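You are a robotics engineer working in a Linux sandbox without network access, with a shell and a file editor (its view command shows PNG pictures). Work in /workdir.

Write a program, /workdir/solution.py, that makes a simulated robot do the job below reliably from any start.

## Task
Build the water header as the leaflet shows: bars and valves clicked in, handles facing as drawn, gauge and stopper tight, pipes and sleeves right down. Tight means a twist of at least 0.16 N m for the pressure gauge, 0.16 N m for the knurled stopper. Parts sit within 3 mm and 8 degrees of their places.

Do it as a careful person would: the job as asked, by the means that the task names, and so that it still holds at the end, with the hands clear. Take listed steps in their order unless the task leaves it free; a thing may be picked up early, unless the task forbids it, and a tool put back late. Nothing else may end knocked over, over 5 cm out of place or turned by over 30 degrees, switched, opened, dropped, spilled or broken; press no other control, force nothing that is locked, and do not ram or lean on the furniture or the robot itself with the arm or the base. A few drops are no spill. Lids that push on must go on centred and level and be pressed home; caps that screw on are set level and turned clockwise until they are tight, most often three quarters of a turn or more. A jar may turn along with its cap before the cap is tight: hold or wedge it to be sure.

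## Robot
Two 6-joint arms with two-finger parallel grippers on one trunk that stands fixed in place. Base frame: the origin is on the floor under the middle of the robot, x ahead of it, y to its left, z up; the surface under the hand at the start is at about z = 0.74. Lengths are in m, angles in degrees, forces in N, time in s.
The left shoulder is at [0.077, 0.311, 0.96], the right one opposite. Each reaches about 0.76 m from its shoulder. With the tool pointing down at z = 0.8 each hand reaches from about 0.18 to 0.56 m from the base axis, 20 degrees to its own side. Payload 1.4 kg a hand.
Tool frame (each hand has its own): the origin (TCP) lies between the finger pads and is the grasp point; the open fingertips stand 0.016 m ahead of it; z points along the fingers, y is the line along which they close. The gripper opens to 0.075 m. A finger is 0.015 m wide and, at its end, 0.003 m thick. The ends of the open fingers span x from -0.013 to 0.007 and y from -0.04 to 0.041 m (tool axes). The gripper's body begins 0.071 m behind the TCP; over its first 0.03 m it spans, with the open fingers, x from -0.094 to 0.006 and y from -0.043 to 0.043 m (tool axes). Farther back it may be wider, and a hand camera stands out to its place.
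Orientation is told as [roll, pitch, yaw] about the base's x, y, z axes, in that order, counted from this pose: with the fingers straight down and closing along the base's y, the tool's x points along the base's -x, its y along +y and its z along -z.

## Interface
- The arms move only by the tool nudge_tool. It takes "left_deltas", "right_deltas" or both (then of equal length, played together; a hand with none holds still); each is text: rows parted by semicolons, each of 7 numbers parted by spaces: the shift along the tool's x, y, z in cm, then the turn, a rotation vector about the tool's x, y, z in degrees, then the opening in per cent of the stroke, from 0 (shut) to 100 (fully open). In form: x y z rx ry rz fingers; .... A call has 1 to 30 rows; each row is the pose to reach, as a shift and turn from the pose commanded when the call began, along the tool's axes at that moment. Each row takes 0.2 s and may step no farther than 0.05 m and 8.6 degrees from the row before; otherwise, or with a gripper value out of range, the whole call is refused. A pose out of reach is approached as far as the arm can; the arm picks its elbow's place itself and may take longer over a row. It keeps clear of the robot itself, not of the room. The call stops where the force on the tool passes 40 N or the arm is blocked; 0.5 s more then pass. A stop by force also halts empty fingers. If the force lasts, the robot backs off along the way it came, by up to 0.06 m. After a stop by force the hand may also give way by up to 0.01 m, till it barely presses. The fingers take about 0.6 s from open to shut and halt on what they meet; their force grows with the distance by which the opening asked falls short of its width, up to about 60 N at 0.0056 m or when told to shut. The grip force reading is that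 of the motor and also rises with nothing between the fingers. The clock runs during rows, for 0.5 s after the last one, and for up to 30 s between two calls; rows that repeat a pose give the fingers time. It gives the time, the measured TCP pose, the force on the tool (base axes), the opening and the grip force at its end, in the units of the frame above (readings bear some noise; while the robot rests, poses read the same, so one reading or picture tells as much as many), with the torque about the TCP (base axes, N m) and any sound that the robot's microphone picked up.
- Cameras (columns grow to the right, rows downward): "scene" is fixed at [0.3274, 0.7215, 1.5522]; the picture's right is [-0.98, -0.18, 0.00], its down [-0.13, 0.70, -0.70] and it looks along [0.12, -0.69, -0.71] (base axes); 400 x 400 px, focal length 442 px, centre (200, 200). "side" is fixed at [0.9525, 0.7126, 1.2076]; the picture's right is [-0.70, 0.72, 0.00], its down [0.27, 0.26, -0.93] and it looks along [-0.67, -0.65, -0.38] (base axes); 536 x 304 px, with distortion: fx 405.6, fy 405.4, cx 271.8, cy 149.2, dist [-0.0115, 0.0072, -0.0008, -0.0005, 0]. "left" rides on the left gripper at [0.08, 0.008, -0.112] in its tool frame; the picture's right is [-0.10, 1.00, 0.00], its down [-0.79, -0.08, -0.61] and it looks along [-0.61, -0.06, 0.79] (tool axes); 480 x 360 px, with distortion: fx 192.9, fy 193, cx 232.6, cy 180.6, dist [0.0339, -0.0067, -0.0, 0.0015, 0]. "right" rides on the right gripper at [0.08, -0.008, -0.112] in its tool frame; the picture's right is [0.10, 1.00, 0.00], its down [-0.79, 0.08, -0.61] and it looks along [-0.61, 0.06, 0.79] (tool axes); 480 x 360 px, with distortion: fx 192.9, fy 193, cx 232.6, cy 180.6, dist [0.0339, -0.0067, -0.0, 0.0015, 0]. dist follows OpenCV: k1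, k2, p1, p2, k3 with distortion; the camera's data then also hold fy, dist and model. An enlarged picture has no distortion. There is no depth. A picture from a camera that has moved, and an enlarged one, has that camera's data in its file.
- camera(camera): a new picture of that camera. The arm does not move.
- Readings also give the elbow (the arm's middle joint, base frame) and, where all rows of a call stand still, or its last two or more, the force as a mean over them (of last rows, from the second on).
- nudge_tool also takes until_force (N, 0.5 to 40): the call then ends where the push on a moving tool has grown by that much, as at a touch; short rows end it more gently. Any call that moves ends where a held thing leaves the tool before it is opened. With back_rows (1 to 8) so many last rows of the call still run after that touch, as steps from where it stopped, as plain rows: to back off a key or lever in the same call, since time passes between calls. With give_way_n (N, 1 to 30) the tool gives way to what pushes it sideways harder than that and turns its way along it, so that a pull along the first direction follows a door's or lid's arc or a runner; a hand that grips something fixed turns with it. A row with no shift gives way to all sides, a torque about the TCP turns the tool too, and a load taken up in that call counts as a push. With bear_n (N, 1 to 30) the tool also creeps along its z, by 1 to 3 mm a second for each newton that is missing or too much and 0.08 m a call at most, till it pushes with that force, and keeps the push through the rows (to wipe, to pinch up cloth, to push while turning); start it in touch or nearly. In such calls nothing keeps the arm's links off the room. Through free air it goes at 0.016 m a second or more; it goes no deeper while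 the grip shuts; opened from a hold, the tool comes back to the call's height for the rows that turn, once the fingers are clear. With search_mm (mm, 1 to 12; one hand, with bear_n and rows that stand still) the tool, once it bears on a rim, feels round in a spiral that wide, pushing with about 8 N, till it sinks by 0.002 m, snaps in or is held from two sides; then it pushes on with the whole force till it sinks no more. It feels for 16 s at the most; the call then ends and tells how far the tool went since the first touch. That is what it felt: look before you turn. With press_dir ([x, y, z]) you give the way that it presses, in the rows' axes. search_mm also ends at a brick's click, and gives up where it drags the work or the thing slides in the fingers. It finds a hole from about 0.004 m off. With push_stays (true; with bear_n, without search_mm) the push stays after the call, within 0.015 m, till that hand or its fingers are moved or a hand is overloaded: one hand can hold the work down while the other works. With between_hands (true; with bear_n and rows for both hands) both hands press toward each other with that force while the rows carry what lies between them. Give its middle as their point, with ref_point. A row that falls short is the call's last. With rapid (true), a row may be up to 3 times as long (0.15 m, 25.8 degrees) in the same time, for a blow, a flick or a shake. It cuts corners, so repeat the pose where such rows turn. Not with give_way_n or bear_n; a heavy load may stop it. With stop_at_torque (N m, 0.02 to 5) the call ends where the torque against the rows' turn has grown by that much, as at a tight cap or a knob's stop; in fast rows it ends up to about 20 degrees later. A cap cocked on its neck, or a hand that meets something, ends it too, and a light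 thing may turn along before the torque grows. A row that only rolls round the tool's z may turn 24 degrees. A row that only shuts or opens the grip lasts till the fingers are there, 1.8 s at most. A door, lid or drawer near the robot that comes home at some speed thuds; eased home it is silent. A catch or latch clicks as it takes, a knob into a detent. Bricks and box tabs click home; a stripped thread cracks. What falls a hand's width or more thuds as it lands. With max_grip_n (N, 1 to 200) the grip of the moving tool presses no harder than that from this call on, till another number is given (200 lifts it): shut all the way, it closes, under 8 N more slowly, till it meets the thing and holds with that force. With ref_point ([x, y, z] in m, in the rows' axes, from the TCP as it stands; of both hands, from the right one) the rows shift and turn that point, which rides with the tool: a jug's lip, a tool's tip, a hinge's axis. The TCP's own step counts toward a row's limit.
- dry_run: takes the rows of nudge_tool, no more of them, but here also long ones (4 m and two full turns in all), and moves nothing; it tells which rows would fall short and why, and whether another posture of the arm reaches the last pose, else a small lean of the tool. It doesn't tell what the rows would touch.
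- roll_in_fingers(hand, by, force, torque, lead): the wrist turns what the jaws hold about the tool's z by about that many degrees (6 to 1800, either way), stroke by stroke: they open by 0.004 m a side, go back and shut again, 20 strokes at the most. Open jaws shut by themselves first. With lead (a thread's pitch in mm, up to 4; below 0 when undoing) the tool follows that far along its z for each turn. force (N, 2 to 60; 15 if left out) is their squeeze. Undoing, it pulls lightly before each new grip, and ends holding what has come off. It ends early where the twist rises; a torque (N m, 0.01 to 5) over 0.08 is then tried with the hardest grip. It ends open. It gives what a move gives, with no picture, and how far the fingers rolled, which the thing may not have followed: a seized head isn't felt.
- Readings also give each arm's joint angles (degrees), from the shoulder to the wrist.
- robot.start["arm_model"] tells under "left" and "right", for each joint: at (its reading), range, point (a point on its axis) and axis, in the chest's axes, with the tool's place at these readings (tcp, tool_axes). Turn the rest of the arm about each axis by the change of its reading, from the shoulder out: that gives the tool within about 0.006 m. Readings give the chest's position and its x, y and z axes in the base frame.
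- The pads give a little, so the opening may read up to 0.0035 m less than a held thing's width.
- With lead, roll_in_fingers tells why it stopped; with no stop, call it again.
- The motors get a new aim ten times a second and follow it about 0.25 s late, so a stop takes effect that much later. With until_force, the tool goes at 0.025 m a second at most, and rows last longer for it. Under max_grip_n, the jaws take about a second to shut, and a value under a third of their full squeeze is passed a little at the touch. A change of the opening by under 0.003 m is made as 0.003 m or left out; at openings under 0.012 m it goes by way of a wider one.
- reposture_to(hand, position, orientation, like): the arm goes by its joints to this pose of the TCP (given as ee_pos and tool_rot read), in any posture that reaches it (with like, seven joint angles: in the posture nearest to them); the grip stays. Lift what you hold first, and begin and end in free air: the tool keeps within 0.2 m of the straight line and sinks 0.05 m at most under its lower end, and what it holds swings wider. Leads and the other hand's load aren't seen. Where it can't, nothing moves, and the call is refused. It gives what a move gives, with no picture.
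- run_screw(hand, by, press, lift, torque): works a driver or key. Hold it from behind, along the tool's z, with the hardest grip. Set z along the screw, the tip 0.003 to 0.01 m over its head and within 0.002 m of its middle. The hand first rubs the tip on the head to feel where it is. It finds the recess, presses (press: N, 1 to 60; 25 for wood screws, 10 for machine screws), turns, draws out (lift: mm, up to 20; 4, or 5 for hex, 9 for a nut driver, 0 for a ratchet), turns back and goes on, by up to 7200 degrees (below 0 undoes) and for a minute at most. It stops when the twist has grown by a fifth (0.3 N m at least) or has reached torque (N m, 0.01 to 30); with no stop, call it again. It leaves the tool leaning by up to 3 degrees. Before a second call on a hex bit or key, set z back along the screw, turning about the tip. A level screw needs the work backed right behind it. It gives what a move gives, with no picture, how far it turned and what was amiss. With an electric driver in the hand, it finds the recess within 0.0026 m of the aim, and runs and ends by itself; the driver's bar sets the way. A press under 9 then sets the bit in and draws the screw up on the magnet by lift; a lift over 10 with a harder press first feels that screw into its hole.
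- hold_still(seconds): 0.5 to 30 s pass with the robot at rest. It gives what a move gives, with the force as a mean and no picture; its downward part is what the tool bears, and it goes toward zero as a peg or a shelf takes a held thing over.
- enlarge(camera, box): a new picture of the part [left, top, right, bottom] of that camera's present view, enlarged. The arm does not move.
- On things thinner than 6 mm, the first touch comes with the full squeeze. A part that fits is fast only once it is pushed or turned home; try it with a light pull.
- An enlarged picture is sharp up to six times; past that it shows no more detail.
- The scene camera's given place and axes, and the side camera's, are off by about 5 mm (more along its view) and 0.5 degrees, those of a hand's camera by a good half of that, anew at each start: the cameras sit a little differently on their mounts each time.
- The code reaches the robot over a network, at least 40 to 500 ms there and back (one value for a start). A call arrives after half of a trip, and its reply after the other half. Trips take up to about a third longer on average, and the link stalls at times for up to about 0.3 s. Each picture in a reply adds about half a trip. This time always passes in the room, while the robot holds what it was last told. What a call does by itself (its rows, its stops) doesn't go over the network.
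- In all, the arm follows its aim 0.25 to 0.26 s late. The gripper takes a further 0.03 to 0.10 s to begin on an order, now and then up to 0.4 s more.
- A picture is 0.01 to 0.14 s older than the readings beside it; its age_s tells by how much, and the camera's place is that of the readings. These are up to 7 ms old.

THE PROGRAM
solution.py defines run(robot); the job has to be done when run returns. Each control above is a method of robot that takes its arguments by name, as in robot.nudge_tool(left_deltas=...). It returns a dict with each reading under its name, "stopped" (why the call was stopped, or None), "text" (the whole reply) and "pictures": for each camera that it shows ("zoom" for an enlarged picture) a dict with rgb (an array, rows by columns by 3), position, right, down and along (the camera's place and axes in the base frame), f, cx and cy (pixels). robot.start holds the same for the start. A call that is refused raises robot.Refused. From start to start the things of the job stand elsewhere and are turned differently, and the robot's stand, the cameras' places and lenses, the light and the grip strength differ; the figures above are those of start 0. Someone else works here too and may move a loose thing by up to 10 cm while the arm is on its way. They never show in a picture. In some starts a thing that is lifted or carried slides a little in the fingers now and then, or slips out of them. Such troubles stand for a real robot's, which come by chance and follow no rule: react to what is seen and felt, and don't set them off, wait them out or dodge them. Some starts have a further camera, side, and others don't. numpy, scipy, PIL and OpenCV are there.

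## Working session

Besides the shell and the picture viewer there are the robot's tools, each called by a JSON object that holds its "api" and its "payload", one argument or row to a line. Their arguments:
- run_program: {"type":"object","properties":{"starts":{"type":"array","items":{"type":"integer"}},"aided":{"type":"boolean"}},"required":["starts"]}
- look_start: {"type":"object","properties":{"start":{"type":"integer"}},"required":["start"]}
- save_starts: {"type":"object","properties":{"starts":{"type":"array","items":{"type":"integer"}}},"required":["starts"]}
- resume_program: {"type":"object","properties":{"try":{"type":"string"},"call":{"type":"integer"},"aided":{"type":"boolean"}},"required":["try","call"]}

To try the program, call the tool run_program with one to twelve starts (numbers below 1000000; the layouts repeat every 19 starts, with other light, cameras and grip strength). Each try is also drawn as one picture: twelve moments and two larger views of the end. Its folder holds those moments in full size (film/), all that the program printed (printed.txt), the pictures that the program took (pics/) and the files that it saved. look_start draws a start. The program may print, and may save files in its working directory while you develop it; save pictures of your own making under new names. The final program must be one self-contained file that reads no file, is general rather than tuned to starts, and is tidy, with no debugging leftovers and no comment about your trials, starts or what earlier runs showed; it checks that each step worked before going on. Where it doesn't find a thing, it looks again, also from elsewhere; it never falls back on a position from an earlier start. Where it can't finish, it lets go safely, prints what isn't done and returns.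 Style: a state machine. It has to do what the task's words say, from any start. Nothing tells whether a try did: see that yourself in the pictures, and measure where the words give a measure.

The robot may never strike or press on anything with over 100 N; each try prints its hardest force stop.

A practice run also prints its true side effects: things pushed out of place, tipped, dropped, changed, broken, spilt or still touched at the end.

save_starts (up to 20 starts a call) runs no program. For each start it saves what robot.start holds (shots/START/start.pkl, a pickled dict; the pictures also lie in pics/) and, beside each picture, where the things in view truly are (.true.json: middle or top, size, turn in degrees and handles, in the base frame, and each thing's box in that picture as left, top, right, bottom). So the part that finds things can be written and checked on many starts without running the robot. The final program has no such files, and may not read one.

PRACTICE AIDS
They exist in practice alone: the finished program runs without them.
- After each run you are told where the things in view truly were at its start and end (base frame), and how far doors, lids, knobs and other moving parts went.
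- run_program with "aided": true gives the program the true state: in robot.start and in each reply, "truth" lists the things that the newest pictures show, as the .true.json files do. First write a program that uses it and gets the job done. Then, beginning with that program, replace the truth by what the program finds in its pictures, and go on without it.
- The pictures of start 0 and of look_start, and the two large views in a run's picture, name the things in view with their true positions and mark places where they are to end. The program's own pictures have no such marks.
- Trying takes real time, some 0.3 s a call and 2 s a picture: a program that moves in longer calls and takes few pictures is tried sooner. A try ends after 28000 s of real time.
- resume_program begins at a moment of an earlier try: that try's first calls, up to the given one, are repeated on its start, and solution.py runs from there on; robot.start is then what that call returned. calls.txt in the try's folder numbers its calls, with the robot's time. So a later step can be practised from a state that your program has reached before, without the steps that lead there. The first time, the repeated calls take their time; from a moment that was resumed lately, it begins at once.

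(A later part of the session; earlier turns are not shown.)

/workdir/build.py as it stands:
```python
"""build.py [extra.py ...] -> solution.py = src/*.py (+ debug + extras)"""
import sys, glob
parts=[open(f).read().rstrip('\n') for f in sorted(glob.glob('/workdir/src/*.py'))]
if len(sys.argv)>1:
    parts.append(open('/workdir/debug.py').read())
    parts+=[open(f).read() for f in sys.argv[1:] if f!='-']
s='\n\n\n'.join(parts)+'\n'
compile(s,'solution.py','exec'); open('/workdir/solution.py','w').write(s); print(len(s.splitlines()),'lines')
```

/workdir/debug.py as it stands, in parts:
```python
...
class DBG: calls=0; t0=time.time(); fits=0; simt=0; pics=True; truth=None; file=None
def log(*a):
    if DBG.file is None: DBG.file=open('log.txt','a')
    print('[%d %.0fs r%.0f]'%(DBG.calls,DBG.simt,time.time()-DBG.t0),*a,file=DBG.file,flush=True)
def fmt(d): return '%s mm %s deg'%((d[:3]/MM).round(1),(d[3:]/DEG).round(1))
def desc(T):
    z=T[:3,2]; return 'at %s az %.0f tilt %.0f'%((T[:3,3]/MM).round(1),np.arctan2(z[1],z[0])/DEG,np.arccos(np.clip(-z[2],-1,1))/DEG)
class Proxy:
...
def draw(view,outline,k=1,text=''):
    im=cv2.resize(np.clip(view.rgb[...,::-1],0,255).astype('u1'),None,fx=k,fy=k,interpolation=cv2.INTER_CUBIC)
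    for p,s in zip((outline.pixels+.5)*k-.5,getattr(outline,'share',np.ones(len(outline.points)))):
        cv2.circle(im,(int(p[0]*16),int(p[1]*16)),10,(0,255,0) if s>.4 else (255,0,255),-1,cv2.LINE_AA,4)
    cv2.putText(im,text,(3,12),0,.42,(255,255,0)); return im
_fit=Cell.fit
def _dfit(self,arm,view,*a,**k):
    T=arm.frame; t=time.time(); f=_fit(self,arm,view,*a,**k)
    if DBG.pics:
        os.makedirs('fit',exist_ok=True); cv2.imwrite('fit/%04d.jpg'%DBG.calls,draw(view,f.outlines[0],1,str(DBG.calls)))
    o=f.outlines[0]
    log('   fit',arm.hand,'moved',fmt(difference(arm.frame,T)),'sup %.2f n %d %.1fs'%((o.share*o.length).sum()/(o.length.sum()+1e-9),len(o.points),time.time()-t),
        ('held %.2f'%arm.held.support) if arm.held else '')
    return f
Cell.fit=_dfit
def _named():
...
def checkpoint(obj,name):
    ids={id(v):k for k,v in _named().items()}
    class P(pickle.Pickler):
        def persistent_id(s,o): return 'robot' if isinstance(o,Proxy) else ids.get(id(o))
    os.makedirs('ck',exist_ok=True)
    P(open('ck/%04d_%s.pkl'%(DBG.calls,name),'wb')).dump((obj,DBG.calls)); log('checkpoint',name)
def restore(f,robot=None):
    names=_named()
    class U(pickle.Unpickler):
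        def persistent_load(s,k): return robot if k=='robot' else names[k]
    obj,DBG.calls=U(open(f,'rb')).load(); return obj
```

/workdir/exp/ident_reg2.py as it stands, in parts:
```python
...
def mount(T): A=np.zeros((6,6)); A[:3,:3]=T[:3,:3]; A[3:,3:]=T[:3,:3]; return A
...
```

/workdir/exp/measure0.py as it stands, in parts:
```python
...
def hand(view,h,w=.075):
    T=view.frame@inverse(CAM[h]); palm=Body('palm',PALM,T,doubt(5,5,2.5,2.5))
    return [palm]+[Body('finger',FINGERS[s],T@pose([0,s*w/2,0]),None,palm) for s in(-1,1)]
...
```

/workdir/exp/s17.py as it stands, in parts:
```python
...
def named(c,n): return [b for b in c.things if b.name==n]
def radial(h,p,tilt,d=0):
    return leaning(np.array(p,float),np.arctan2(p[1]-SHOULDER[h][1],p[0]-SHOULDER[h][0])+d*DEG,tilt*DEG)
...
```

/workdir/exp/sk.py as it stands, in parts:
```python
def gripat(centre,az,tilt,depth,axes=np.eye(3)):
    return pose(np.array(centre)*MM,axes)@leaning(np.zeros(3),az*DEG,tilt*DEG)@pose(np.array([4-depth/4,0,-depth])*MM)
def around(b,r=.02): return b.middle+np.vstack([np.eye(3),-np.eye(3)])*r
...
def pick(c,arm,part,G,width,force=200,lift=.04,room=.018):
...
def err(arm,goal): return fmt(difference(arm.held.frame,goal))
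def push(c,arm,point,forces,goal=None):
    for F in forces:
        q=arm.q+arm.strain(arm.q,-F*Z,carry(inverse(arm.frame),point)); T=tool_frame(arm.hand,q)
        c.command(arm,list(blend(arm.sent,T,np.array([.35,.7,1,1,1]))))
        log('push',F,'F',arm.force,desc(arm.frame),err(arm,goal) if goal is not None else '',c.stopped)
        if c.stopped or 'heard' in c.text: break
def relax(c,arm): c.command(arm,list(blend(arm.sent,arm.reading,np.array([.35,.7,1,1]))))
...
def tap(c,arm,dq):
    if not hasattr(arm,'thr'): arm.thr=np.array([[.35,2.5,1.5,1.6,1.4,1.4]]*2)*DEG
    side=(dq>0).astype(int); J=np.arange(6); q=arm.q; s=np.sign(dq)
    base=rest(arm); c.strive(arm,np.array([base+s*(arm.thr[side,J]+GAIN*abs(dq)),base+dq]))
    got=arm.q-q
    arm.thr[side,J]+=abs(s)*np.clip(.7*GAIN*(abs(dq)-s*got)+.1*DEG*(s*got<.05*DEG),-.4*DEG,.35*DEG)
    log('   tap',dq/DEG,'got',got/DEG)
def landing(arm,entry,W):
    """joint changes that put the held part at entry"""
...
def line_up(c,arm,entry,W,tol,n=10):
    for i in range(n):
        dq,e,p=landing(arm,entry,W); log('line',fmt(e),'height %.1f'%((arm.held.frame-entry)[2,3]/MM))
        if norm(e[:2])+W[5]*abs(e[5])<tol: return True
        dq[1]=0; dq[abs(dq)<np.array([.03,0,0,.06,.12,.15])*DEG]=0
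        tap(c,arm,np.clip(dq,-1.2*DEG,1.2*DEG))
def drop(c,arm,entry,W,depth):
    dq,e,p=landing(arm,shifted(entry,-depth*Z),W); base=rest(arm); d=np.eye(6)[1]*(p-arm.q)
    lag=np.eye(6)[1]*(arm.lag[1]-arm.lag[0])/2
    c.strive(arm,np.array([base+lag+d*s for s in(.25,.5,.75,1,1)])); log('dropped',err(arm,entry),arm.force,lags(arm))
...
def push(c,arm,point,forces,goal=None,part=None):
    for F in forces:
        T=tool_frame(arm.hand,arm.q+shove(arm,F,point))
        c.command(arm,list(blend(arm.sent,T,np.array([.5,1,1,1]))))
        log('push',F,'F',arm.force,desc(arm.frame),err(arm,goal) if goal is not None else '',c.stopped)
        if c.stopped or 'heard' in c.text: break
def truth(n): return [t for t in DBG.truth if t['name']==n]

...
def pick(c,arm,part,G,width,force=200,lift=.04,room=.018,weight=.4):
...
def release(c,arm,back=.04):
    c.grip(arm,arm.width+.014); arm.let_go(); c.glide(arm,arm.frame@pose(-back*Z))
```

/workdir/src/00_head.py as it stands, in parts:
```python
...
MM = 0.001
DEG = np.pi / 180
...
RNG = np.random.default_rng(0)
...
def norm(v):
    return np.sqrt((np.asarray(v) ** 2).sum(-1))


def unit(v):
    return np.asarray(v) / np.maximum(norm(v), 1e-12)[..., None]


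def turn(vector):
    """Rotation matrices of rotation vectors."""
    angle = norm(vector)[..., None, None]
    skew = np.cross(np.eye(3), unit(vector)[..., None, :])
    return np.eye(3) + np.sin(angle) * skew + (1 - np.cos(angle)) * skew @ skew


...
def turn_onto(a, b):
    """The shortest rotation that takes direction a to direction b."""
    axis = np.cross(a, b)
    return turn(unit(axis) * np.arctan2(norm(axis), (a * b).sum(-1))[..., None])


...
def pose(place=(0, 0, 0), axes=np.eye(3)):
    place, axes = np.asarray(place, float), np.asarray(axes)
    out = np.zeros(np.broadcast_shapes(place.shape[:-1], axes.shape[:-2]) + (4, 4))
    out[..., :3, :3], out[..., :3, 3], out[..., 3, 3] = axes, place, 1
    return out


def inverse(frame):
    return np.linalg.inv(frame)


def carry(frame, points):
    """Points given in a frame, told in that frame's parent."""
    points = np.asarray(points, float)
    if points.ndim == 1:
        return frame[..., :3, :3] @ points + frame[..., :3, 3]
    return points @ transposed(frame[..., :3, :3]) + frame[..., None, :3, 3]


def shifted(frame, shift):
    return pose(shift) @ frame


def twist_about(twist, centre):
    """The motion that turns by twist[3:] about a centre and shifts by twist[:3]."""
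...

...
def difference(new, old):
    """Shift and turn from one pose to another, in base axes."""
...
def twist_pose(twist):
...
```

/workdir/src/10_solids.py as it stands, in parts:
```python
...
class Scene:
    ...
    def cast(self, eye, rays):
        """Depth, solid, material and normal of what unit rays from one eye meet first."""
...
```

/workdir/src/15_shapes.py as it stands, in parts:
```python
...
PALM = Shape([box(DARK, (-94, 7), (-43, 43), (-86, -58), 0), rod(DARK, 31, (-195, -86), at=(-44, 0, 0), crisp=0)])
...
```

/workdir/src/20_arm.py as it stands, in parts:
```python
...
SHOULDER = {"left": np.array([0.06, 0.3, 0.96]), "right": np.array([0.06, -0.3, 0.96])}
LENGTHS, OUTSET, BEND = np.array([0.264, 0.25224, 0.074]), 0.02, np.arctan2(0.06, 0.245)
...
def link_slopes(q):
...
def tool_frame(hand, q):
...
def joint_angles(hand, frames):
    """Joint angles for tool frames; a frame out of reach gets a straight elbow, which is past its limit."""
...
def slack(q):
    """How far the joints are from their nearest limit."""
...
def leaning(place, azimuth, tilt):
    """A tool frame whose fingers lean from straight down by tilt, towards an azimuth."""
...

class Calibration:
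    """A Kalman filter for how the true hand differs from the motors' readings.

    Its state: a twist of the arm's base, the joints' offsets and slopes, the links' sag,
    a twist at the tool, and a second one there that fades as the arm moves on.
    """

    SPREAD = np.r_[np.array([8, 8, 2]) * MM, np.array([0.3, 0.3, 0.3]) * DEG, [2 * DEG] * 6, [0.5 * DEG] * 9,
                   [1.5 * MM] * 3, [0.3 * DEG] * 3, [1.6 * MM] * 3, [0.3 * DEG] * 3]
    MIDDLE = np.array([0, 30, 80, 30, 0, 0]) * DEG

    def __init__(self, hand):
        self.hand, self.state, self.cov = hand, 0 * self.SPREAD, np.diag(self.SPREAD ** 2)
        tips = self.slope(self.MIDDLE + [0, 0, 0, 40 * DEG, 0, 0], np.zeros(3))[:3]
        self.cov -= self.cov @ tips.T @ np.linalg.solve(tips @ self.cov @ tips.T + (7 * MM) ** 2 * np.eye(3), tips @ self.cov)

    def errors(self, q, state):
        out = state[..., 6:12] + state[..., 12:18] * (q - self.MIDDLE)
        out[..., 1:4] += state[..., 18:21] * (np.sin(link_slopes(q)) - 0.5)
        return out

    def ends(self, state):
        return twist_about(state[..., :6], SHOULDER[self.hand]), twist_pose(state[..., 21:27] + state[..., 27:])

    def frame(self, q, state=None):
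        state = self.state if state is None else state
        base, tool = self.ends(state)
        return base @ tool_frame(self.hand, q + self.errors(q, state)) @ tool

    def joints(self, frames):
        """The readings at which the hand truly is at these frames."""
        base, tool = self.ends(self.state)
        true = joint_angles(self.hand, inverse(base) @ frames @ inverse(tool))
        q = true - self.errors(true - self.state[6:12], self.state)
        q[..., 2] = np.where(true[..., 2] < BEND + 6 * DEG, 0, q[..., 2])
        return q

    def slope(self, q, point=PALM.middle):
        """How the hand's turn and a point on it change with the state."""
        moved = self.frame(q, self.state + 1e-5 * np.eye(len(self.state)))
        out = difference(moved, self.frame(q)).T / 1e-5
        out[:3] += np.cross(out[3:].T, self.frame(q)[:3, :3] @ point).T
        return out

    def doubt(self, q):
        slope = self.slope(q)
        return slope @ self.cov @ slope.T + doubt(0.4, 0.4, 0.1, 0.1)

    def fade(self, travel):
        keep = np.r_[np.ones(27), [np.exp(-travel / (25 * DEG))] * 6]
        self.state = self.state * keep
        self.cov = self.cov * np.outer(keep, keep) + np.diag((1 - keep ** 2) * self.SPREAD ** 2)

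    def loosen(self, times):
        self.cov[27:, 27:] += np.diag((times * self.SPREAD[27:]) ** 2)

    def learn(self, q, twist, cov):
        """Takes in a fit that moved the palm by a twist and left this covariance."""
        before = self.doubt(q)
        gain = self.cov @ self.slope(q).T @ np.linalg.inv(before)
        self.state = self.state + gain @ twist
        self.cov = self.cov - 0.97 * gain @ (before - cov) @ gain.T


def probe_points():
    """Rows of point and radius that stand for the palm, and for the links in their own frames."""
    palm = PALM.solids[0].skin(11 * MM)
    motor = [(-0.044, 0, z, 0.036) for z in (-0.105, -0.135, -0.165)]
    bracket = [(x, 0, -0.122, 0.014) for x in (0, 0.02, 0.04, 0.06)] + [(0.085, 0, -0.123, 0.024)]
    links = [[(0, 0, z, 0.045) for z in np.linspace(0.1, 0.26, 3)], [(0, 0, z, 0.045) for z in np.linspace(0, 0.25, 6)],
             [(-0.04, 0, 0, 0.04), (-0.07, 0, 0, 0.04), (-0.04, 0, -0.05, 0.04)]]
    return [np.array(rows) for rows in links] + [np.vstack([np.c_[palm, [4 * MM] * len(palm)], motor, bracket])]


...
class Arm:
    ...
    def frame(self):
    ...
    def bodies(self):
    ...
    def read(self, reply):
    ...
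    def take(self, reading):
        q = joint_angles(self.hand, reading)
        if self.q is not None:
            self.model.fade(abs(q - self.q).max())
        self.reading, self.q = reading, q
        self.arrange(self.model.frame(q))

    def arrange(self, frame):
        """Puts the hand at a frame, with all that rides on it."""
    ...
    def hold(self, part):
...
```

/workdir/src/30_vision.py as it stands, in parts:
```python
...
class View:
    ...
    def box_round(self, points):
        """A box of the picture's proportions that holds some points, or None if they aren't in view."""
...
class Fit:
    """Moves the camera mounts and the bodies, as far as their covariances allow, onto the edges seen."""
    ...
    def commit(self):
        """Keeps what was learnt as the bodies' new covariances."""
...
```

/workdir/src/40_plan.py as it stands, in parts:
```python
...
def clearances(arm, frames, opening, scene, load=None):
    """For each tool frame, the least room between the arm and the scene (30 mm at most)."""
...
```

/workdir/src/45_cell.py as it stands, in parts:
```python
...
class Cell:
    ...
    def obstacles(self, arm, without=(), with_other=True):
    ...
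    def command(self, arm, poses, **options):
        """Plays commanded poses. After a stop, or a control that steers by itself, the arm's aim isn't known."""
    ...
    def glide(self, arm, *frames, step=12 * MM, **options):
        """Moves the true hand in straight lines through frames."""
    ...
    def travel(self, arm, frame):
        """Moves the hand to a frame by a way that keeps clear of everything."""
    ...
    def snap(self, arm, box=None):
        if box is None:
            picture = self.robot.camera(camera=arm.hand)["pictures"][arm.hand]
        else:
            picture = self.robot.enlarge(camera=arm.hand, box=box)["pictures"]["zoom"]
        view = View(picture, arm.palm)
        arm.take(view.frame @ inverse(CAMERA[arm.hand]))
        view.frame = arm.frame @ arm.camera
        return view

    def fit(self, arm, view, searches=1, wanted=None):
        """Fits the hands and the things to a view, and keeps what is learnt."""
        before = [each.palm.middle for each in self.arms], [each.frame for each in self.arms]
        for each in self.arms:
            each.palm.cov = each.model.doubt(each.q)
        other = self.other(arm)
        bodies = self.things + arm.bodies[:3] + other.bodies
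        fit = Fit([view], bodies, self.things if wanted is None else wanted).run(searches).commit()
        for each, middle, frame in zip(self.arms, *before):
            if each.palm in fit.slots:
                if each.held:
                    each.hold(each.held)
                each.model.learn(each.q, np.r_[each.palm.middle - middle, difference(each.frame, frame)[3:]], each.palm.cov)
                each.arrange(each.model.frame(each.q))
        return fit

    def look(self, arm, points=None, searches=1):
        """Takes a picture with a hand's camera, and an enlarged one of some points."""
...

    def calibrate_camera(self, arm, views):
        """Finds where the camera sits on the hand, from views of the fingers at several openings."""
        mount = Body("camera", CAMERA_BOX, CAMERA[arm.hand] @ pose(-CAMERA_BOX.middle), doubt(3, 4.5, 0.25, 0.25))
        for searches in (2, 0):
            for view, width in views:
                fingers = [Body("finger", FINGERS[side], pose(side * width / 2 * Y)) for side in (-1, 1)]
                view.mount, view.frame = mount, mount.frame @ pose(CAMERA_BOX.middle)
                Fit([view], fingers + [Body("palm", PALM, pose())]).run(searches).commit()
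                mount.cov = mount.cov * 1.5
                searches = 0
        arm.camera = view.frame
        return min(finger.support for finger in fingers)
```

{"api": "resume_program", "payload": {
  "try": "019_start17",
  "call": 141,
  "aided": true
}}

```text
start 17: the program ran to its end; ended at 267 s after 81 calls; force stops 0; side effects: mf ring4 is still touched; picture: runs/020_start17/film.png
truly, at the start (base frame, m): blue pipe stub middle [0.524, 0.539, 0.796], turned -82.0 degrees; copper sleeve middle [0.389, -0.329, 0.764], turned -91.0 degrees; blue pipe stub middle [0.53, 0.49, 0.796], turned -82.0 degrees; copper sleeve middle [0.391, -0.279, 0.764], turned -91.0 degrees; blue pipe stub middle [0.537, 0.44, 0.796], turned -82.0 degrees; copper sleeve middle [0.392, -0.229, 0.764], turned -91.0 degrees; red pipe stub middle [0.543, 0.391, 0.796], turned -82.0 degrees; copper sleeve middle [0.393, -0.179, 0.764], turned -91.0 degrees; red pipe stub middle [0.55, 0.341, 0.796], turned -82.0 degrees; copper sleeve middle [0.394, -0.129, 0.764], turned -91.0 degrees; cold water bar middle [0.389, 0.289, 0.77], turned 75.0 degrees; blue handled valve middle [0.463, -0.131, 0.778], turned -91.0 degrees; blue handled valve middle [0.462, -0.181, 0.778], turned -91.0 degrees; blue handled valve middle [0.461, -0.231, 0.778], turned -91.0 degrees; hot water bar middle [0.462, 0.431, 0.777], turned -82.0 degrees; red handled valve middle [0.459, -0.281, 0.778], turned -91.0 degrees
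truly, at the end (base frame, m): blue pipe stub middle [0.523, 0.539, 0.796], turned -82.0 degrees; copper sleeve middle [0.389, -0.329, 0.764], turned -91.0 degrees; blue pipe stub middle [0.53, 0.49, 0.796], turned -82.0 degrees; copper sleeve middle [0.39, -0.279, 0.764], turned -91.0 degrees; blue pipe stub middle [0.537, 0.44, 0.796], turned -82.0 degrees; copper sleeve middle [0.392, -0.229, 0.764], turned -91.0 degrees; red pipe stub middle [0.543, 0.391, 0.796], turned -82.0 degrees; copper sleeve middle [0.393, -0.179, 0.764], turned -91.0 degrees; red pipe stub middle [0.651, 0.125, 0.772], turned -149.0 degrees; copper sleeve middle [0.587, 0.148, 0.924], turned -85.0 degrees; cold water bar middle [0.39, 0.289, 0.77], turned 77.0 degrees; blue handled valve middle [0.463, -0.131, 0.778], turned -91.0 degrees; blue handled valve middle [0.462, -0.181, 0.778], turned -91.0 degrees; blue handled valve middle [0.461, -0.231, 0.778], turned -91.0 degrees; hot water bar middle [0.602, 0.098, 0.803], turned -90.0 degrees; red handled valve middle [0.596, 0.145, 0.844], turned -93.0 degrees
```

```bash
cd /workdir; ./L 020 170 | grep -v "   tap\|   fit"; ls runs/020*/fit | tr '\n' ' '
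```

```text
[146 184s r81] settle [0.8 2.4 1.7] mm [ 0.1 -0.1  0.2] deg
[147 185s r82] settle [-1.9  2.5 -2.2] mm [-0.   0.6  0.1] deg
[148 186s r83] settle [ 1.3  2.1 -0.6] mm [ 0.  -0.2  0. ] deg
[149 187s r84] settle [ 0.3  1.1 -1. ] mm [ 0.   0.2 -0.1] deg
[151 189s r86] gripped 0.0145 [ 0.3  0.5 -0.9] mm [-0.1  0.1 -0.1] deg
[154 190s r89] grasp vs plan [ 0.4 -0.1 -1.7] mm [ 0.7  1.8 -0.1] deg F [-0.1 -0.7 -4.2]
[159 196s r99] line [ 0.5 -1.4 -0. ] mm [ 0.2  1.1 -0.3] deg height 7.9
[160 198s r100] line [-1.7 -0.1 -0. ] mm [ 0.3  1.3 -0.3] deg height 6.0
[161 199s r102] line [-1.   0.3 -0. ] mm [ 0.4  1.2 -0.1] deg height 6.3
[162 200s r103] line [-0.2 -0.8 -0. ] mm [ 0.4  1.1 -0.2] deg height 6.6
[163 201s r105] line [-0.1  0.3  0. ] mm [ 0.3  1.1 -0.1] deg height 6.6
[165 201s r106] line [0.4 0.5 0. ] mm [ 0.3  1.4 -0.2] deg height 7.6
[166 203s r108] line [-0.2  0.3  0. ] mm [ 0.6  1.3 -0.1] deg height 7.6
[166 203s r108] checkpoint pipelined
[167 204s r110] dropped [-0.2  0.5 -0.5] mm [ 0.5  1.3 -0.1] deg [-1.4  0.4  3. ] [ 0.01  2.19 -0.19  0.04 -0.18  0.  ]
[169 204s r111] seen [ 0.7  0.4 20.2] mm [ 0.5  1.3 -0.1] deg
[169 204s r111] checkpoint pipedropped
[170 207s r114] push 3 F [-4.   1.   0.4] at [599.8 144.1 913.1] az -15 tilt 33 [-0.3 -0.3 19.9] mm [ 0.5  1.4 -0.2] deg None
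[171 208s r116] push 6 F [ 6.7 -1.6  7.2] at [599.9 144.3 912.6] az -15 tilt 33 [-0.3 -0.  19.4] mm [ 0.5  1.5 -0.2] deg None
[172 209s r118] push 9 F [ 6.9 -1.6 11.7] at [599.8 143.8 911.5] az -15 tilt 33 [-0.4 -0.5 18.3] mm [ 0.5  1.5 -0.3] deg None
[173 211s r120] push 12 F [ 2.6 -0.8 12.7] at [599.3 143.7 910.4] az -15 tilt 33 [-1.  -0.6 17.1] mm [ 0.6  1.7 -0.3] deg None
[174 212s r122] push 15 F [ 1.4 -0.6 15.2] at [600.3 143.2 909.4] az -15 tilt 33 [ 0.2 -1.2 16.1] mm [ 0.5  1.5 -0.3] deg None
[175 214s r125] push 18 F [ 1.2 -0.3 17.6] at [600.9 143.3 908.5] az -15 tilt 33 [ 0.9 -1.1 15.2] mm [ 0.5  1.3 -0.3] deg None
[176 215s r127] push 21 F [-1.4  0.3 20.3] at [600.6 142.7 907.3] az -15 tilt 33 [ 0.5 -1.7 14. ] mm [ 0.5  1.4 -0.4] deg None
[177 217s r129] push 24 F [-4.5  0.5 23.4] at [599.4 142.7 904.6] az -15 tilt 32 [-0.9 -1.6 11.4] mm [ 0.6  1.8 -0.4] deg None
[178 218s r131] push 27 F [-6.5  2.3 24.2] at [599.1 142.6 898.3] az -15 tilt 32 [-1.5 -1.6  5. ] mm [ 0.7  2.3 -0.4] deg None
[180 220s r135] seen [ 3.3 -0.7 20.5] mm [-0.1 -0.7 -0.2] deg
[180 220s r135] checkpoint pipepushed
[184 223s r139] end [-0.5 -4.3 20.9] mm [-5.8  2.7 -0.2] deg
[184 223s r139] checkpoint pipeend
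[189 234s r148] settle [-3.2 -1.  -0.1] mm [ 0.1  0.3 -0. ] deg
[190 235s r149] settle [ 0.6 -2.2  1.6] mm [-0.7 -0.3  0.4] deg
[191 236s r150] settle [ 0.1 -0.4  0.5] mm [-0.2 -0.2  0. ] deg
[193 238s r152] gripped 0.018 [ 0.3 -0.7  1.2] mm [-0.2 -0.3  0.1] deg
[196 240s r155] grasp vs plan [ 0.  -0.  -0.6] mm [-0.4 -1.3  0.1] deg F [-0.1  0.5 -4.4]
[201 246s r165] line [ 5.8 -1.2  0. ] mm [ 0.2  0.5 -0.2] deg height 10.0
[202 248s r167] line [1.4 0.2 0. ] mm [ 0.5  1.5 -1. ] deg height 12.2
[203 249s r168] line [-1.   1.2 -0. ] mm [ 0.6  2.  -1.9] deg height 11.3
[204 250s r169] line [ 0.1 -0.1 -0. ] mm [ 0.6  1.7 -3. ] deg height 12.0
[206 250s r171] line [ 1.5  0.9 -0. ] mm [ 0.8  1.9 -3. ] deg height 11.7
[207 252s r172] line [-0.9 -0.5  0. ] mm [ 0.8  2.1 -4.4] deg height 11.0
[208 253s r174] line [ 1.2 -0.   0. ] mm [ 0.6  1.7 -5.6] deg height 12.1
[209 254s r175] line [-0.5 -0.5  0. ] mm [ 0.5  1.9 -6.9] deg height 11.3
[210 255s r176] line [-0.3  0.5 -0. ] mm [ 0.5  1.8 -8. ] deg height 11.6
[211 256s r178] line [-0.   0.7  0. ] mm [ 0.4  1.6 -9.3] deg height 11.7
[212 257s r179] line [ 0.1 -0.6 -0. ] mm [  0.4   1.4 -10.6] deg height 12.2
[213 258s r180] line [ 0.1 -1.3  0. ] mm [  0.2   1.2 -11.9] deg height 12.4
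[214 259s r182] line [-0.2 -0.7  0. ] mm [  0.3   1.2 -12.8] deg height 12.3
[215 260s r183] line [0.4 0.  0. ] mm [  0.3   0.9 -14. ] deg height 12.8
[215 260s r183] checkpoint sleevelined
[216 262s r185] dropped [ 0.2 -0.1 -6.1] mm [  0.4   1.6 -13.9] deg [-4.4  1.3  1.3] [ 0.05  1.47  0.07 -0.27  0.12  0.22]
[218 262s r187] seen [ 1.6 -0.2 73.8] mm [  0.5   1.3 -14. ] deg
[218 262s r187] checkpoint sleevedropped
[219 264s r188] push 3 F [-3.6  1.1 -0.1] at [591.9 150.3 946.2] az -38 tilt 35 [-4.2  1.8 70.3] mm [  0.6   2.8 -13.9] deg None
[220 265s r190] push 5 F [-0.1  0.   1.9] at [581.1 153.2 934.4] az -40 tilt 32 [-15.9   4.8  58.2] mm [  1.    5.9 -13.9] deg None
[222 267s r192] seen [-16.3   3.5  58. ] mm [  1.9   6.8 -14. ] deg
[222 267s r192] checkpoint sleevepushed
0144.jpg 0145.jpg 0153.jpg 0154.jpg 0156.jpg 0158.jpg 0159.jpg 0164.jpg 0165.jpg 0168.jpg 0169.jpg 0180.jpg 0183.jpg 0184.jpg 0187.jpg 0188.jpg 0195.jpg 0196.jpg 0198.jpg 0200.jpg 0201.jpg 0205.jpg 0206.jpg 0217.jpg 0218.jpg 0222.jpg 
```

```bash
cd /workdir; ls runs/020*/pics | grep png | tr '\n' ' '; R=runs/020_start17; python tmp/mont.py tmp/m.png 3 1 $R/fit/0164.jpg $R/fit/0165.jpg $R/fit/0169.jpg $R/fit/0180.jpg $R/fit/0196.jpg $R/fit/0206.jpg
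```

```text
174_zoom.png 177_left.png 178_zoom.png 187_left.png 188_zoom.png 191_left.png 193_left.png 194_zoom.png 199_left.png 200_zoom.png 203_left.png 205_zoom.png 217_left.png 220_left.png 221_zoom.png 225_left.png 226_zoom.png 233_left.png 234_zoom.png 237_left.png 239_left.png 240_zoom.png 244_left.png 245_zoom.png 257_left.png 258_zoom.png 262_left.png 
```

View /workdir/tmp/m.png

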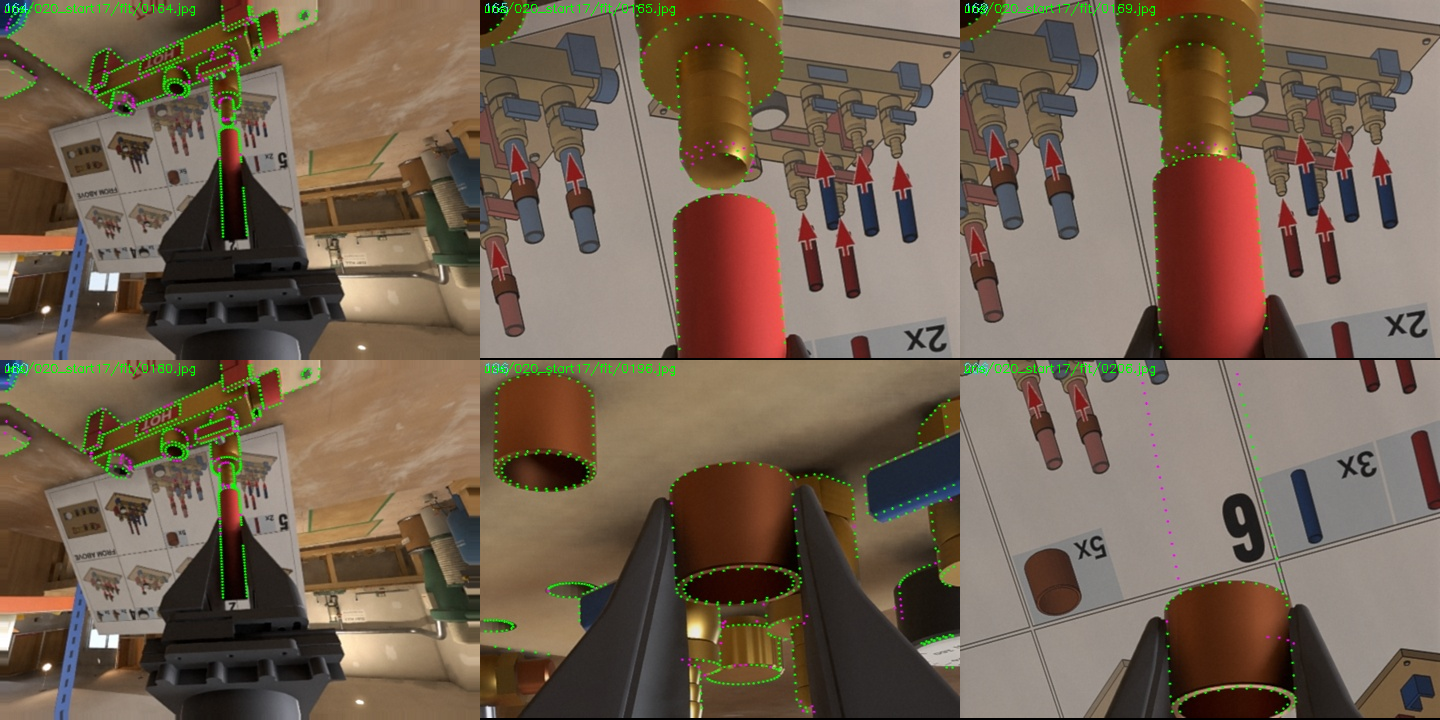

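```bash
cd /workdir; cat >> exp/sk.py <<'E'
def watch_pose(c,arm,point,eye0,n=3000):
    az=RNG.uniform(-np.pi,np.pi,n); tilt=RNG.uniform(35,88,n)*DEG; d=RNG.uniform(.17,.36,n)
    T=leaning(np.zeros(3),az,tilt)@pose(np.zeros(3),turn(np.outer(RNG.normal(size=n)*30*DEG,Z)))
    ray=T[:,:3,:3]@unit(np.array([-.25,0,1])); T[:,:3,3]=point-ray*d[:,None]-T[:,:3,:3]@arm.camera[:3,3]
    q=arm.model.joints(T); cross=abs(np.cross(ray,unit((point-eye0)*[1,1,0]))[:,2])
    cost=np.where(slack(q)>8*DEG,d/.15+3*(1-cross)+.3*abs(q[:,4:]).sum(1),np.inf); best=np.argsort(cost)[:150]; best=best[np.isfinite(cost[best])]
    sc=c.obstacles(arm); room=clearances(arm,T[best],.075,sc)
    for i in best[room>.025]:
        eye=point-ray[i]*d[i]; depth=sc.cast(eye,unit(point+np.array([[0,0,.005],[0,0,-.005],[0,0,0]])-eye))[0]
        if depth.min()>d[i]-.02: log('watch',desc(T[i]),'d',d[i],'cross',cross[i]); return T[i]
def stereo(c,L,R,zoom,loose):
    views=[]
    for a in(L,R):
        v=c.snap(a); views+=[v,c.snap(a,v.box_round(zoom))]
    for a in c.arms: a.palm.cov=a.model.doubt(a.q)+doubt(1,1,.2,.2)
    for b in loose: b.cov=doubt(1.5,1,1.5,1.5)
    F=Fit(views,c.things+L.bodies[:3]+R.bodies[:3],c.things).run(1,3)
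    for v,o in zip(views,F.outlines): DBG.fits+=1; cv2.imwrite('st%d.jpg'%DBG.fits,draw(v,o))
E
cat > exp/e10.py <<'E'
def run(robot):
    robot=Proxy(robot)
    c=restore('/workdir/runs/020_start17/ck/0166_pipelined.pkl',robot); L,R=c.arms
    v=named(c,'red handled valve')[0]; p=L.held
    goal=v.frame@pose([0,0,.048]); entry=shifted(goal,.0194*Z); zoom=carry(entry,np.vstack([np.eye(3),-np.eye(3)])*.022)
    c.travel(R,watch_pose(c,R,entry[:3,3],(L.frame@L.camera)[:3,3])); c.look(R)
    log('before',fmt(difference(p.frame,v.frame@pose([0,0,.0674]))),v.frame[:3,3]/MM)
    stereo(c,L,R,zoom,[p,v]); log('stereo',fmt(difference(p.frame,v.frame@pose([0,0,.0674]))),v.frame[:3,3]/MM)
    L.hold(p); checkpoint(c,'watch')
    drop(c,L,entry,np.array([1,1,1,.025,.025,.0]),.004)
    stereo(c,L,R,zoom,[p,v]); log('stereo',fmt(difference(p.frame,v.frame@pose([0,0,.0674]))),v.frame[:3,3]/MM)
    d=L.sent[:3,:3].T@-Z; q=L.frame
    c.command(L,[L.sent]*3,bear_n=12,search_mm=4,press_dir=d.tolist()); log(L.force,fmt(difference(L.frame,q)))
    stereo(c,L,R,zoom,[p,v]); log('stereo',fmt(difference(p.frame,v.frame@pose([0,0,.0674]))),v.frame[:3,3]/MM)
E
python build.py exp/s17.py exp/sk.py exp/e10.py
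```

```text
1381 lines
```

{"api": "resume_program", "payload": {
  "try": "020_start17",
  "call": 166,
  "aided": true
}}

```text
start 17: the program ran to its end; ended at 230 s after 16 calls; force stops 0; side effects: mf pipe4 is still touched; picture: runs/021_start17/film.png
truly, at the start (base frame, m): blue pipe stub middle [0.524, 0.539, 0.796], turned -82.0 degrees; copper sleeve middle [0.389, -0.329, 0.764], turned -91.0 degrees; blue pipe stub middle [0.53, 0.49, 0.796], turned -82.0 degrees; copper sleeve middle [0.391, -0.279, 0.764], turned -91.0 degrees; blue pipe stub middle [0.537, 0.44, 0.796], turned -82.0 degrees; copper sleeve middle [0.392, -0.229, 0.764], turned -91.0 degrees; red pipe stub middle [0.543, 0.391, 0.796], turned -82.0 degrees; copper sleeve middle [0.393, -0.179, 0.764], turned -91.0 degrees; red pipe stub middle [0.55, 0.341, 0.796], turned -82.0 degrees; copper sleeve middle [0.394, -0.129, 0.764], turned -91.0 degrees; cold water bar middle [0.389, 0.289, 0.77], turned 75.0 degrees; blue handled valve middle [0.463, -0.131, 0.778], turned -91.0 degrees; blue handled valve middle [0.462, -0.181, 0.778], turned -91.0 degrees; blue handled valve middle [0.461, -0.231, 0.778], turned -91.0 degrees; hot water bar middle [0.462, 0.431, 0.777], turned -82.0 degrees; red handled valve middle [0.459, -0.281, 0.778], turned -91.0 degrees
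truly, at the end (base frame, m): blue pipe stub middle [0.523, 0.539, 0.796], turned -82.0 degrees; copper sleeve middle [0.389, -0.329, 0.764], turned -91.0 degrees; blue pipe stub middle [0.53, 0.49, 0.796], turned -82.0 degrees; copper sleeve middle [0.39, -0.279, 0.764], turned -91.0 degrees; blue pipe stub middle [0.537, 0.44, 0.796], turned -82.0 degrees; copper sleeve middle [0.392, -0.229, 0.764], turned -91.0 degrees; red pipe stub middle [0.543, 0.391, 0.796], turned -82.0 degrees; copper sleeve middle [0.393, -0.179, 0.764], turned -91.0 degrees; red pipe stub middle [0.608, 0.143, 0.919], turned -90.0 degrees; copper sleeve middle [0.394, -0.129, 0.764], turned -91.0 degrees; cold water bar middle [0.39, 0.289, 0.77], turned 77.0 degrees; blue handled valve middle [0.463, -0.131, 0.778], turned -91.0 degrees; blue handled valve middle [0.462, -0.181, 0.778], turned -91.0 degrees; blue handled valve middle [0.461, -0.231, 0.778], turned -91.0 degrees; hot water bar middle [0.602, 0.098, 0.803], turned -90.0 degrees; red handled valve middle [0.597, 0.145, 0.844], turned -93.0 degrees
```

```bash
cd /workdir; ./L 021 600; R=runs/021_start17; python tmp/mont.py tmp/m.png 3 1 $R/st3.jpg $R/st4.jpg $R/st2.jpg $R/st8.jpg $R/st12.jpg $R/st10.jpg
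```

```text
[166 0s r29] watch at [541.6  94.2 908.2] az 58 tilt 86 d 0.19186853512526109 cross 0.9811024592205132
[168 208s r35]    fit right moved [-0.   1.9 -0.4] mm [-0.6  0.1 -0.2] deg sup 0.68 n 648 0.1s 
[168 208s r35] before [ 3.4 -0.8  6.6] mm [ 0.1 -0.2  0.7] deg [601.2  144.97 810.32]
[172 208s r38] stereo [ 4.2 -0.7  6.7] mm [2.  4.  3.3] deg [602.18 144.54 810.62]
[172 208s r38] checkpoint watch
[173 210s r40] dropped [ 0.9 -0.1 -0.8] mm [1.3 2.9 0.8] deg [-10.7   2.8  -1.4] [ 0.06  1.8  -0.33  0.18 -0.11  0.07]
[177 210s r42] stereo [ 3.3 -0.5  0.3] mm [2.5 4.6 3.4] deg [601.97 144.17 810.52]
[178 230s r72]    call nudge_tool left {'bear_n': 12, 'search_mm': 4, 'press_dir': [0.5457372278122637, 0.03323482837435959, 0.837297034727051]} F [3.4, -0.4, 9.5] w 0.0145 | the left tool went since the first touch: [0.0007, 0.0, 0.0005]
[178 230s r72] [ 3.4 -0.4  9.5] [ 3.1 -0.2 -2.7] mm [-2.1 -7.9  0. ] deg
[182 230s r74] stereo [ 9.8 -2.5  1.2] mm [-0.2 -6.3  4. ] deg [602.   144.21 810.56]
```

View /workdir/tmp/m.png

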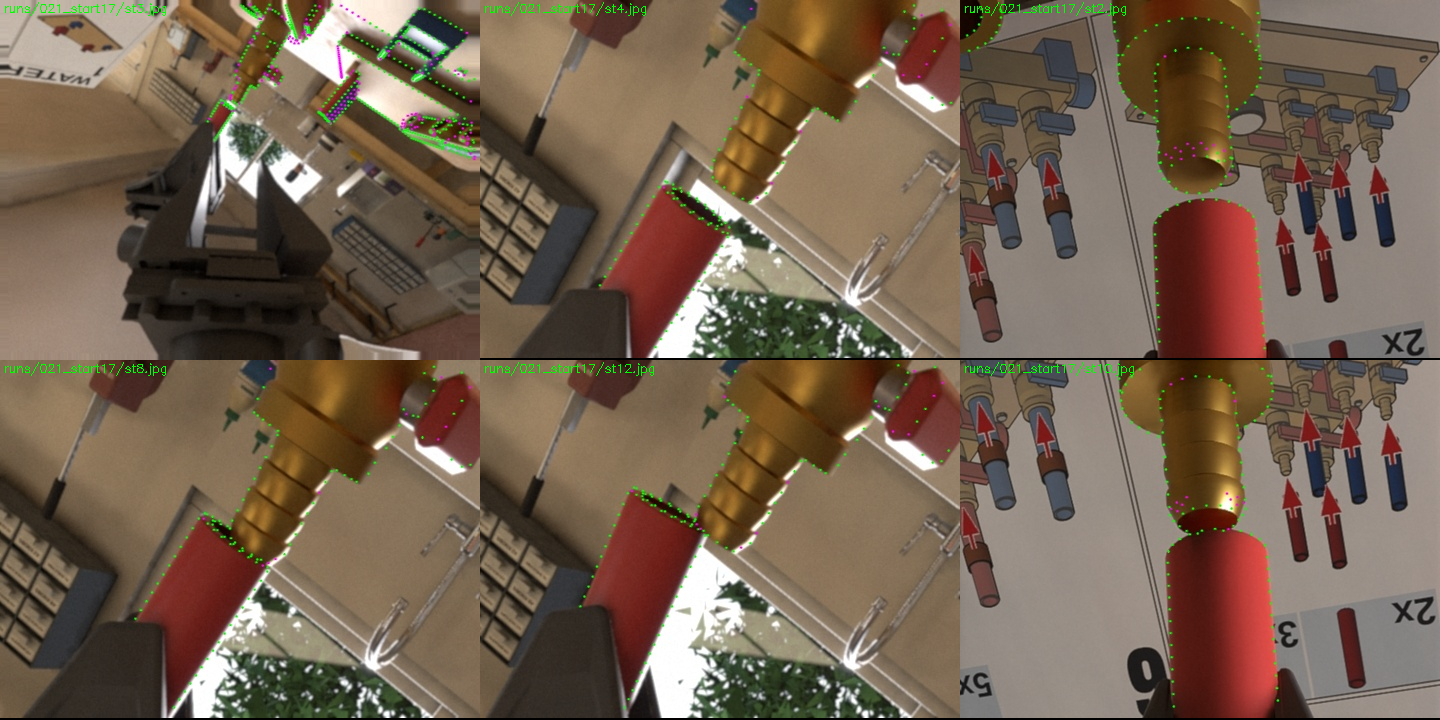

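```bash
cd /workdir
python - <<'E'
p='/workdir/src/20_arm.py'; s=open(p).read()
a=s.index('class Calibration:'); b=s.index('def probe_points')
s=s[:a]+'''class Calibration:
    """A Kalman filter for how the true hand differs from the motors' readings.

    Its state: a twist of the arm's base; the joints' offsets, slopes and play; the links' sag;
    a twist at the tool, and a second one there that fades as the arm moves on.
    """

    SPREAD = np.r_[np.array([8, 8, 2]) * MM, [0.3 * DEG] * 3, [2 * DEG] * 6, [0.5 * DEG] * 9, [0.06 * DEG] * 6,
                   [1.5 * MM] * 3, [0.3 * DEG] * 3, [1.4 * MM] * 3, [0.3 * DEG] * 3]
    MIDDLE = np.array([0, 30, 80, 30, 0, 0]) * DEG

    def __init__(self, hand):
        self.hand, self.state, self.cov = hand, 0 * self.SPREAD, np.diag(self.SPREAD ** 2)
        self.state[21], self.flank = 0.04 * DEG, np.zeros(6)
        tips = self.slope(self.MIDDLE + [0, 0, 0, 40 * DEG, 0, 0], np.zeros(3))[:3]
        self.cov -= self.cov @ tips.T @ np.linalg.solve(tips @ self.cov @ tips.T + (7 * MM) ** 2 * np.eye(3), tips @ self.cov)

    def errors(self, q, state):
        out = state[..., 6:12] + state[..., 12:18] * (q - self.MIDDLE) - state[..., 21:27] * self.flank
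        out[..., 1:4] += state[..., 18:21] * (np.sin(link_slopes(q)) - 0.5)
        return out

    def ends(self, state):
        return twist_about(state[..., :6], SHOULDER[self.hand]), twist_pose(state[..., 27:33] + state[..., 33:])

    def frame(self, q, state=None):
        state = self.state if state is None else state
        base, tool = self.ends(state)
        return base @ tool_frame(self.hand, q + self.errors(q, state)) @ tool

    def joints(self, frames):
        """The readings at which the hand truly is at these frames."""
        base, tool = self.ends(self.state)
        true = joint_angles(self.hand, inverse(base) @ frames @ inverse(tool))
        q = true - self.errors(true - self.state[6:12], self.state)
        q[..., 2] = np.where(true[..., 2] < BEND + 6 * DEG, 0, q[..., 2])
        return q

    def slope(self, q, point=PALM.middle):
        """How the hand's turn and a point on it change with the state."""
        moved = self.frame(q, self.state + 1e-5 * np.eye(len(self.state)))
        out = difference(moved, self.frame(q)).T / 1e-5
        out[:3] += np.cross(out[3:].T, self.frame(q)[:3, :3] @ point).T
        return out

    def doubt(self, q):
        slope = self.slope(q)
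        return slope @ self.cov @ slope.T

    def advance(self, step):
        """Follows a step of the joints."""
        self.flank = np.clip(self.flank + step / (0.08 * DEG), -1, 1)
        keep = np.r_[np.ones(33), [np.exp(-abs(step).max() / (25 * DEG))] * 6]
        self.state = self.state * keep
        self.cov = self.cov * np.outer(keep, keep) + np.diag((1 - keep ** 2) * self.SPREAD ** 2)

    def loosen(self, share):
        self.cov[33:, 33:] += np.diag((share * self.SPREAD[33:]) ** 2)

    def learn(self, q, twist, cov):
        """Takes in a fit that moved the palm by a twist and left this covariance."""
        before = self.doubt(q)
        gain = self.cov @ self.slope(q).T @ np.linalg.inv(before)
        self.state = self.state + gain @ twist
        self.cov = self.cov - 0.97 * gain @ (before - cov) @ gain.T


'''+s[b:]
s=s.replace("self.model.fade(abs(q - self.q).max())","self.model.advance(q - self.q)")
open(p,'w').write(s)
p='/workdir/src/45_cell.py'; s=open(p).read()
a=s.index('    def fit(self'); b=s.index('    def calibrate_camera')
s=s[:a]+'''    def fit(self, views, searches=1, wanted=None):
        """Fits the hands and the things to views, and keeps what is learnt."""
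        before = [(arm.palm.middle, arm.frame) for arm in self.arms]
        for arm in self.arms:
            arm.model.loosen(0.3)
            arm.palm.cov = arm.model.doubt(arm.q)
        for view in views:
            view.frame = view.mount.frame @ view.on_mount
        bodies = self.things + [body for arm in self.arms for body in arm.bodies]
        fit = Fit(views, bodies, self.things if wanted is None else wanted).run(searches).commit()
        for arm, (middle, frame) in zip(self.arms, before):
            if arm.palm in fit.slots:
                if arm.held:
                    arm.hold(arm.held)
                arm.model.learn(arm.q, np.r_[arm.palm.middle - middle, difference(arm.frame, frame)[3:]], arm.palm.cov)
                arm.arrange(arm.model.frame(arm.q))
        return fit

    def look(self, arm, points=None, searches=1):
        """Takes a picture with a hand's camera, and an enlarged one of some points."""
        view = self.snap(arm)
        self.fit([view], searches)
        box = None if points is None else view.box_round(points)
        if box:
            self.fit([self.snap(arm, box)], 0)
        return view

'''+s[b:]
s=s.replace("        view.frame = arm.frame @ arm.camera\n","        view.on_mount, view.frame = arm.camera, arm.frame @ arm.camera\n")
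open(p,'w').write(s)
p='/workdir/debug.py'; s=open(p).read()
a=s.index('def _dfit'); b=s.index('Cell.fit=_dfit')
s=s[:a]+'''def _dfit(self,views,*a,**k):
    T=[x.frame for x in self.arms]; t=time.time(); f=_fit(self,views,*a,**k); out=[]
    for i,(view,o) in enumerate(zip(views,f.outlines)):
        if DBG.pics:
            os.makedirs('fit',exist_ok=True); cv2.imwrite('fit/%04d_%d.jpg'%(DBG.calls,i),draw(view,o,1,''))
        out.append('%.2f/%d'%((o.share*o.length).sum()/(o.length.sum()+1e-9),len(o.points)))
    log('   fit',*[x.hand[0]+' '+fmt(difference(x.frame,t0))+(' held %.2f'%x.held.support if x.held else '') for x,t0 in zip(self.arms,T) if x.palm in f.slots],'sup',*out,'%.1fs'%(time.time()-t))
    return f
'''+s[b:]
open(p,'w').write(s)
p='/workdir/exp/sk.py'; s=open(p).read()
s=s.replace("[[.35,2.5,1.5,1.6,1.4,1.4]]","[[.6,2.5,1.5,1.6,1.4,1.4]]").replace("+.1*DEG*(s*got<.05*DEG)","+.15*DEG*(s*got<.3*abs(dq))")
s+='''
def upgrade(c):
    for a in c.arms:
        m=a.model; k=np.r_[0:21,27:39]; n=Calibration(a.hand); n.state[k]=m.state; n.cov[np.ix_(k,k)]=m.cov; a.model=n
        if hasattr(a,'thr'): del a.thr
def stereo(c,L,R,zoom,wide=False):
    views=[]
    for a in(L,R):
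        if wide: v=c.snap(a); views.append(v); a.lens=v
        a.lens.frame=a.frame@a.camera; views.append(c.snap(a,a.lens.box_round(zoom)))
    c.fit(views,int(wide))
def insert(c,L,R,part,base,mouth,name,tol=.0004,off=np.zeros(3)):
    W=np.array([1,1,1,.025,.025,.0])
    def entry():
        F=base.frame@mouth; return shifted(pose(F[:3,3],turn_onto(part.frame[:3,2],F[:3,2])@part.frame[:3,:3]),off)
    zoom=carry(base.frame@mouth,np.vstack([np.eye(3),-np.eye(3)])*.025)
    c.travel(L,shifted(base.frame@mouth,.03*Z)@L.grasp); c.look(L)
    c.travel(R,watch_pose(c,R,zoom.mean(0),(L.frame@L.camera)[:3,3])); c.look(R)
    c.glide(L,shifted(entry(),[.002,0,.008])@L.grasp,step=.007)
    part.cov=part.cov+doubt(1.5,.7,1.5,.1); base.cov=base.cov+doubt(1,.5,1.5,.5)
    stereo(c,L,R,zoom,True); checkpoint(c,name+'hover')
    for i in range(4):
        line_up(c,L,entry(),W,tol); stereo(c,L,R,zoom); e=landing(L,entry(),W)[1]; log('check',fmt(e))
        if norm(e[:2])<tol*1.3: break
    checkpoint(c,name+'lined')
    drop(c,L,entry(),W,.007); stereo(c,L,R,zoom); log('seen',err(L,entry())); checkpoint(c,name+'dropped')
'''
open(p,'w').write(s)
E
cat > exp/e11.py <<'E'
def run(robot):
    robot=Proxy(robot)
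    c=restore('/workdir/runs/020_start17/ck/0166_pipelined.pkl',robot); upgrade(c); L,R=c.arms
    v=named(c,'red handled valve')[0]; p=L.held; log(truth(v.name))
    insert(c,L,R,p,v,pose([0,0,.0674]),'pipe'); log('valve',fmt(difference(v.frame,pose())),truth(v.name))
    goal=v.frame@pose([0,0,.048])
    push(c,L,p.middle,[3,6,9,12,15,18,21,24],goal); relax(c,L); p.cov=doubt(1,2,1,.1); stereo(c,L,R,around(p,.04),True); log('seen',err(L,goal)); checkpoint(c,'pushed')
    if (p.frame-goal)[2,3]>.008: return
    release(c,L); c.travel(R,radial('right',[.36,-.35,.99],20)); checkpoint(c,'pipeend')
    s=named(c,'copper sleeve')[4]; pick(c,L,s,gripat((0,0,11.5),-42,35,9),.0185,lift=.03,weight=.1)
    insert(c,L,R,s,p,pose([0,0,.08],turn(-p.frame[1,0]*Z+20*DEG*Z)),'sleeve',.0003)
E
python build.py exp/s17.py exp/sk.py exp/e11.py
```

```text
1409 lines
```

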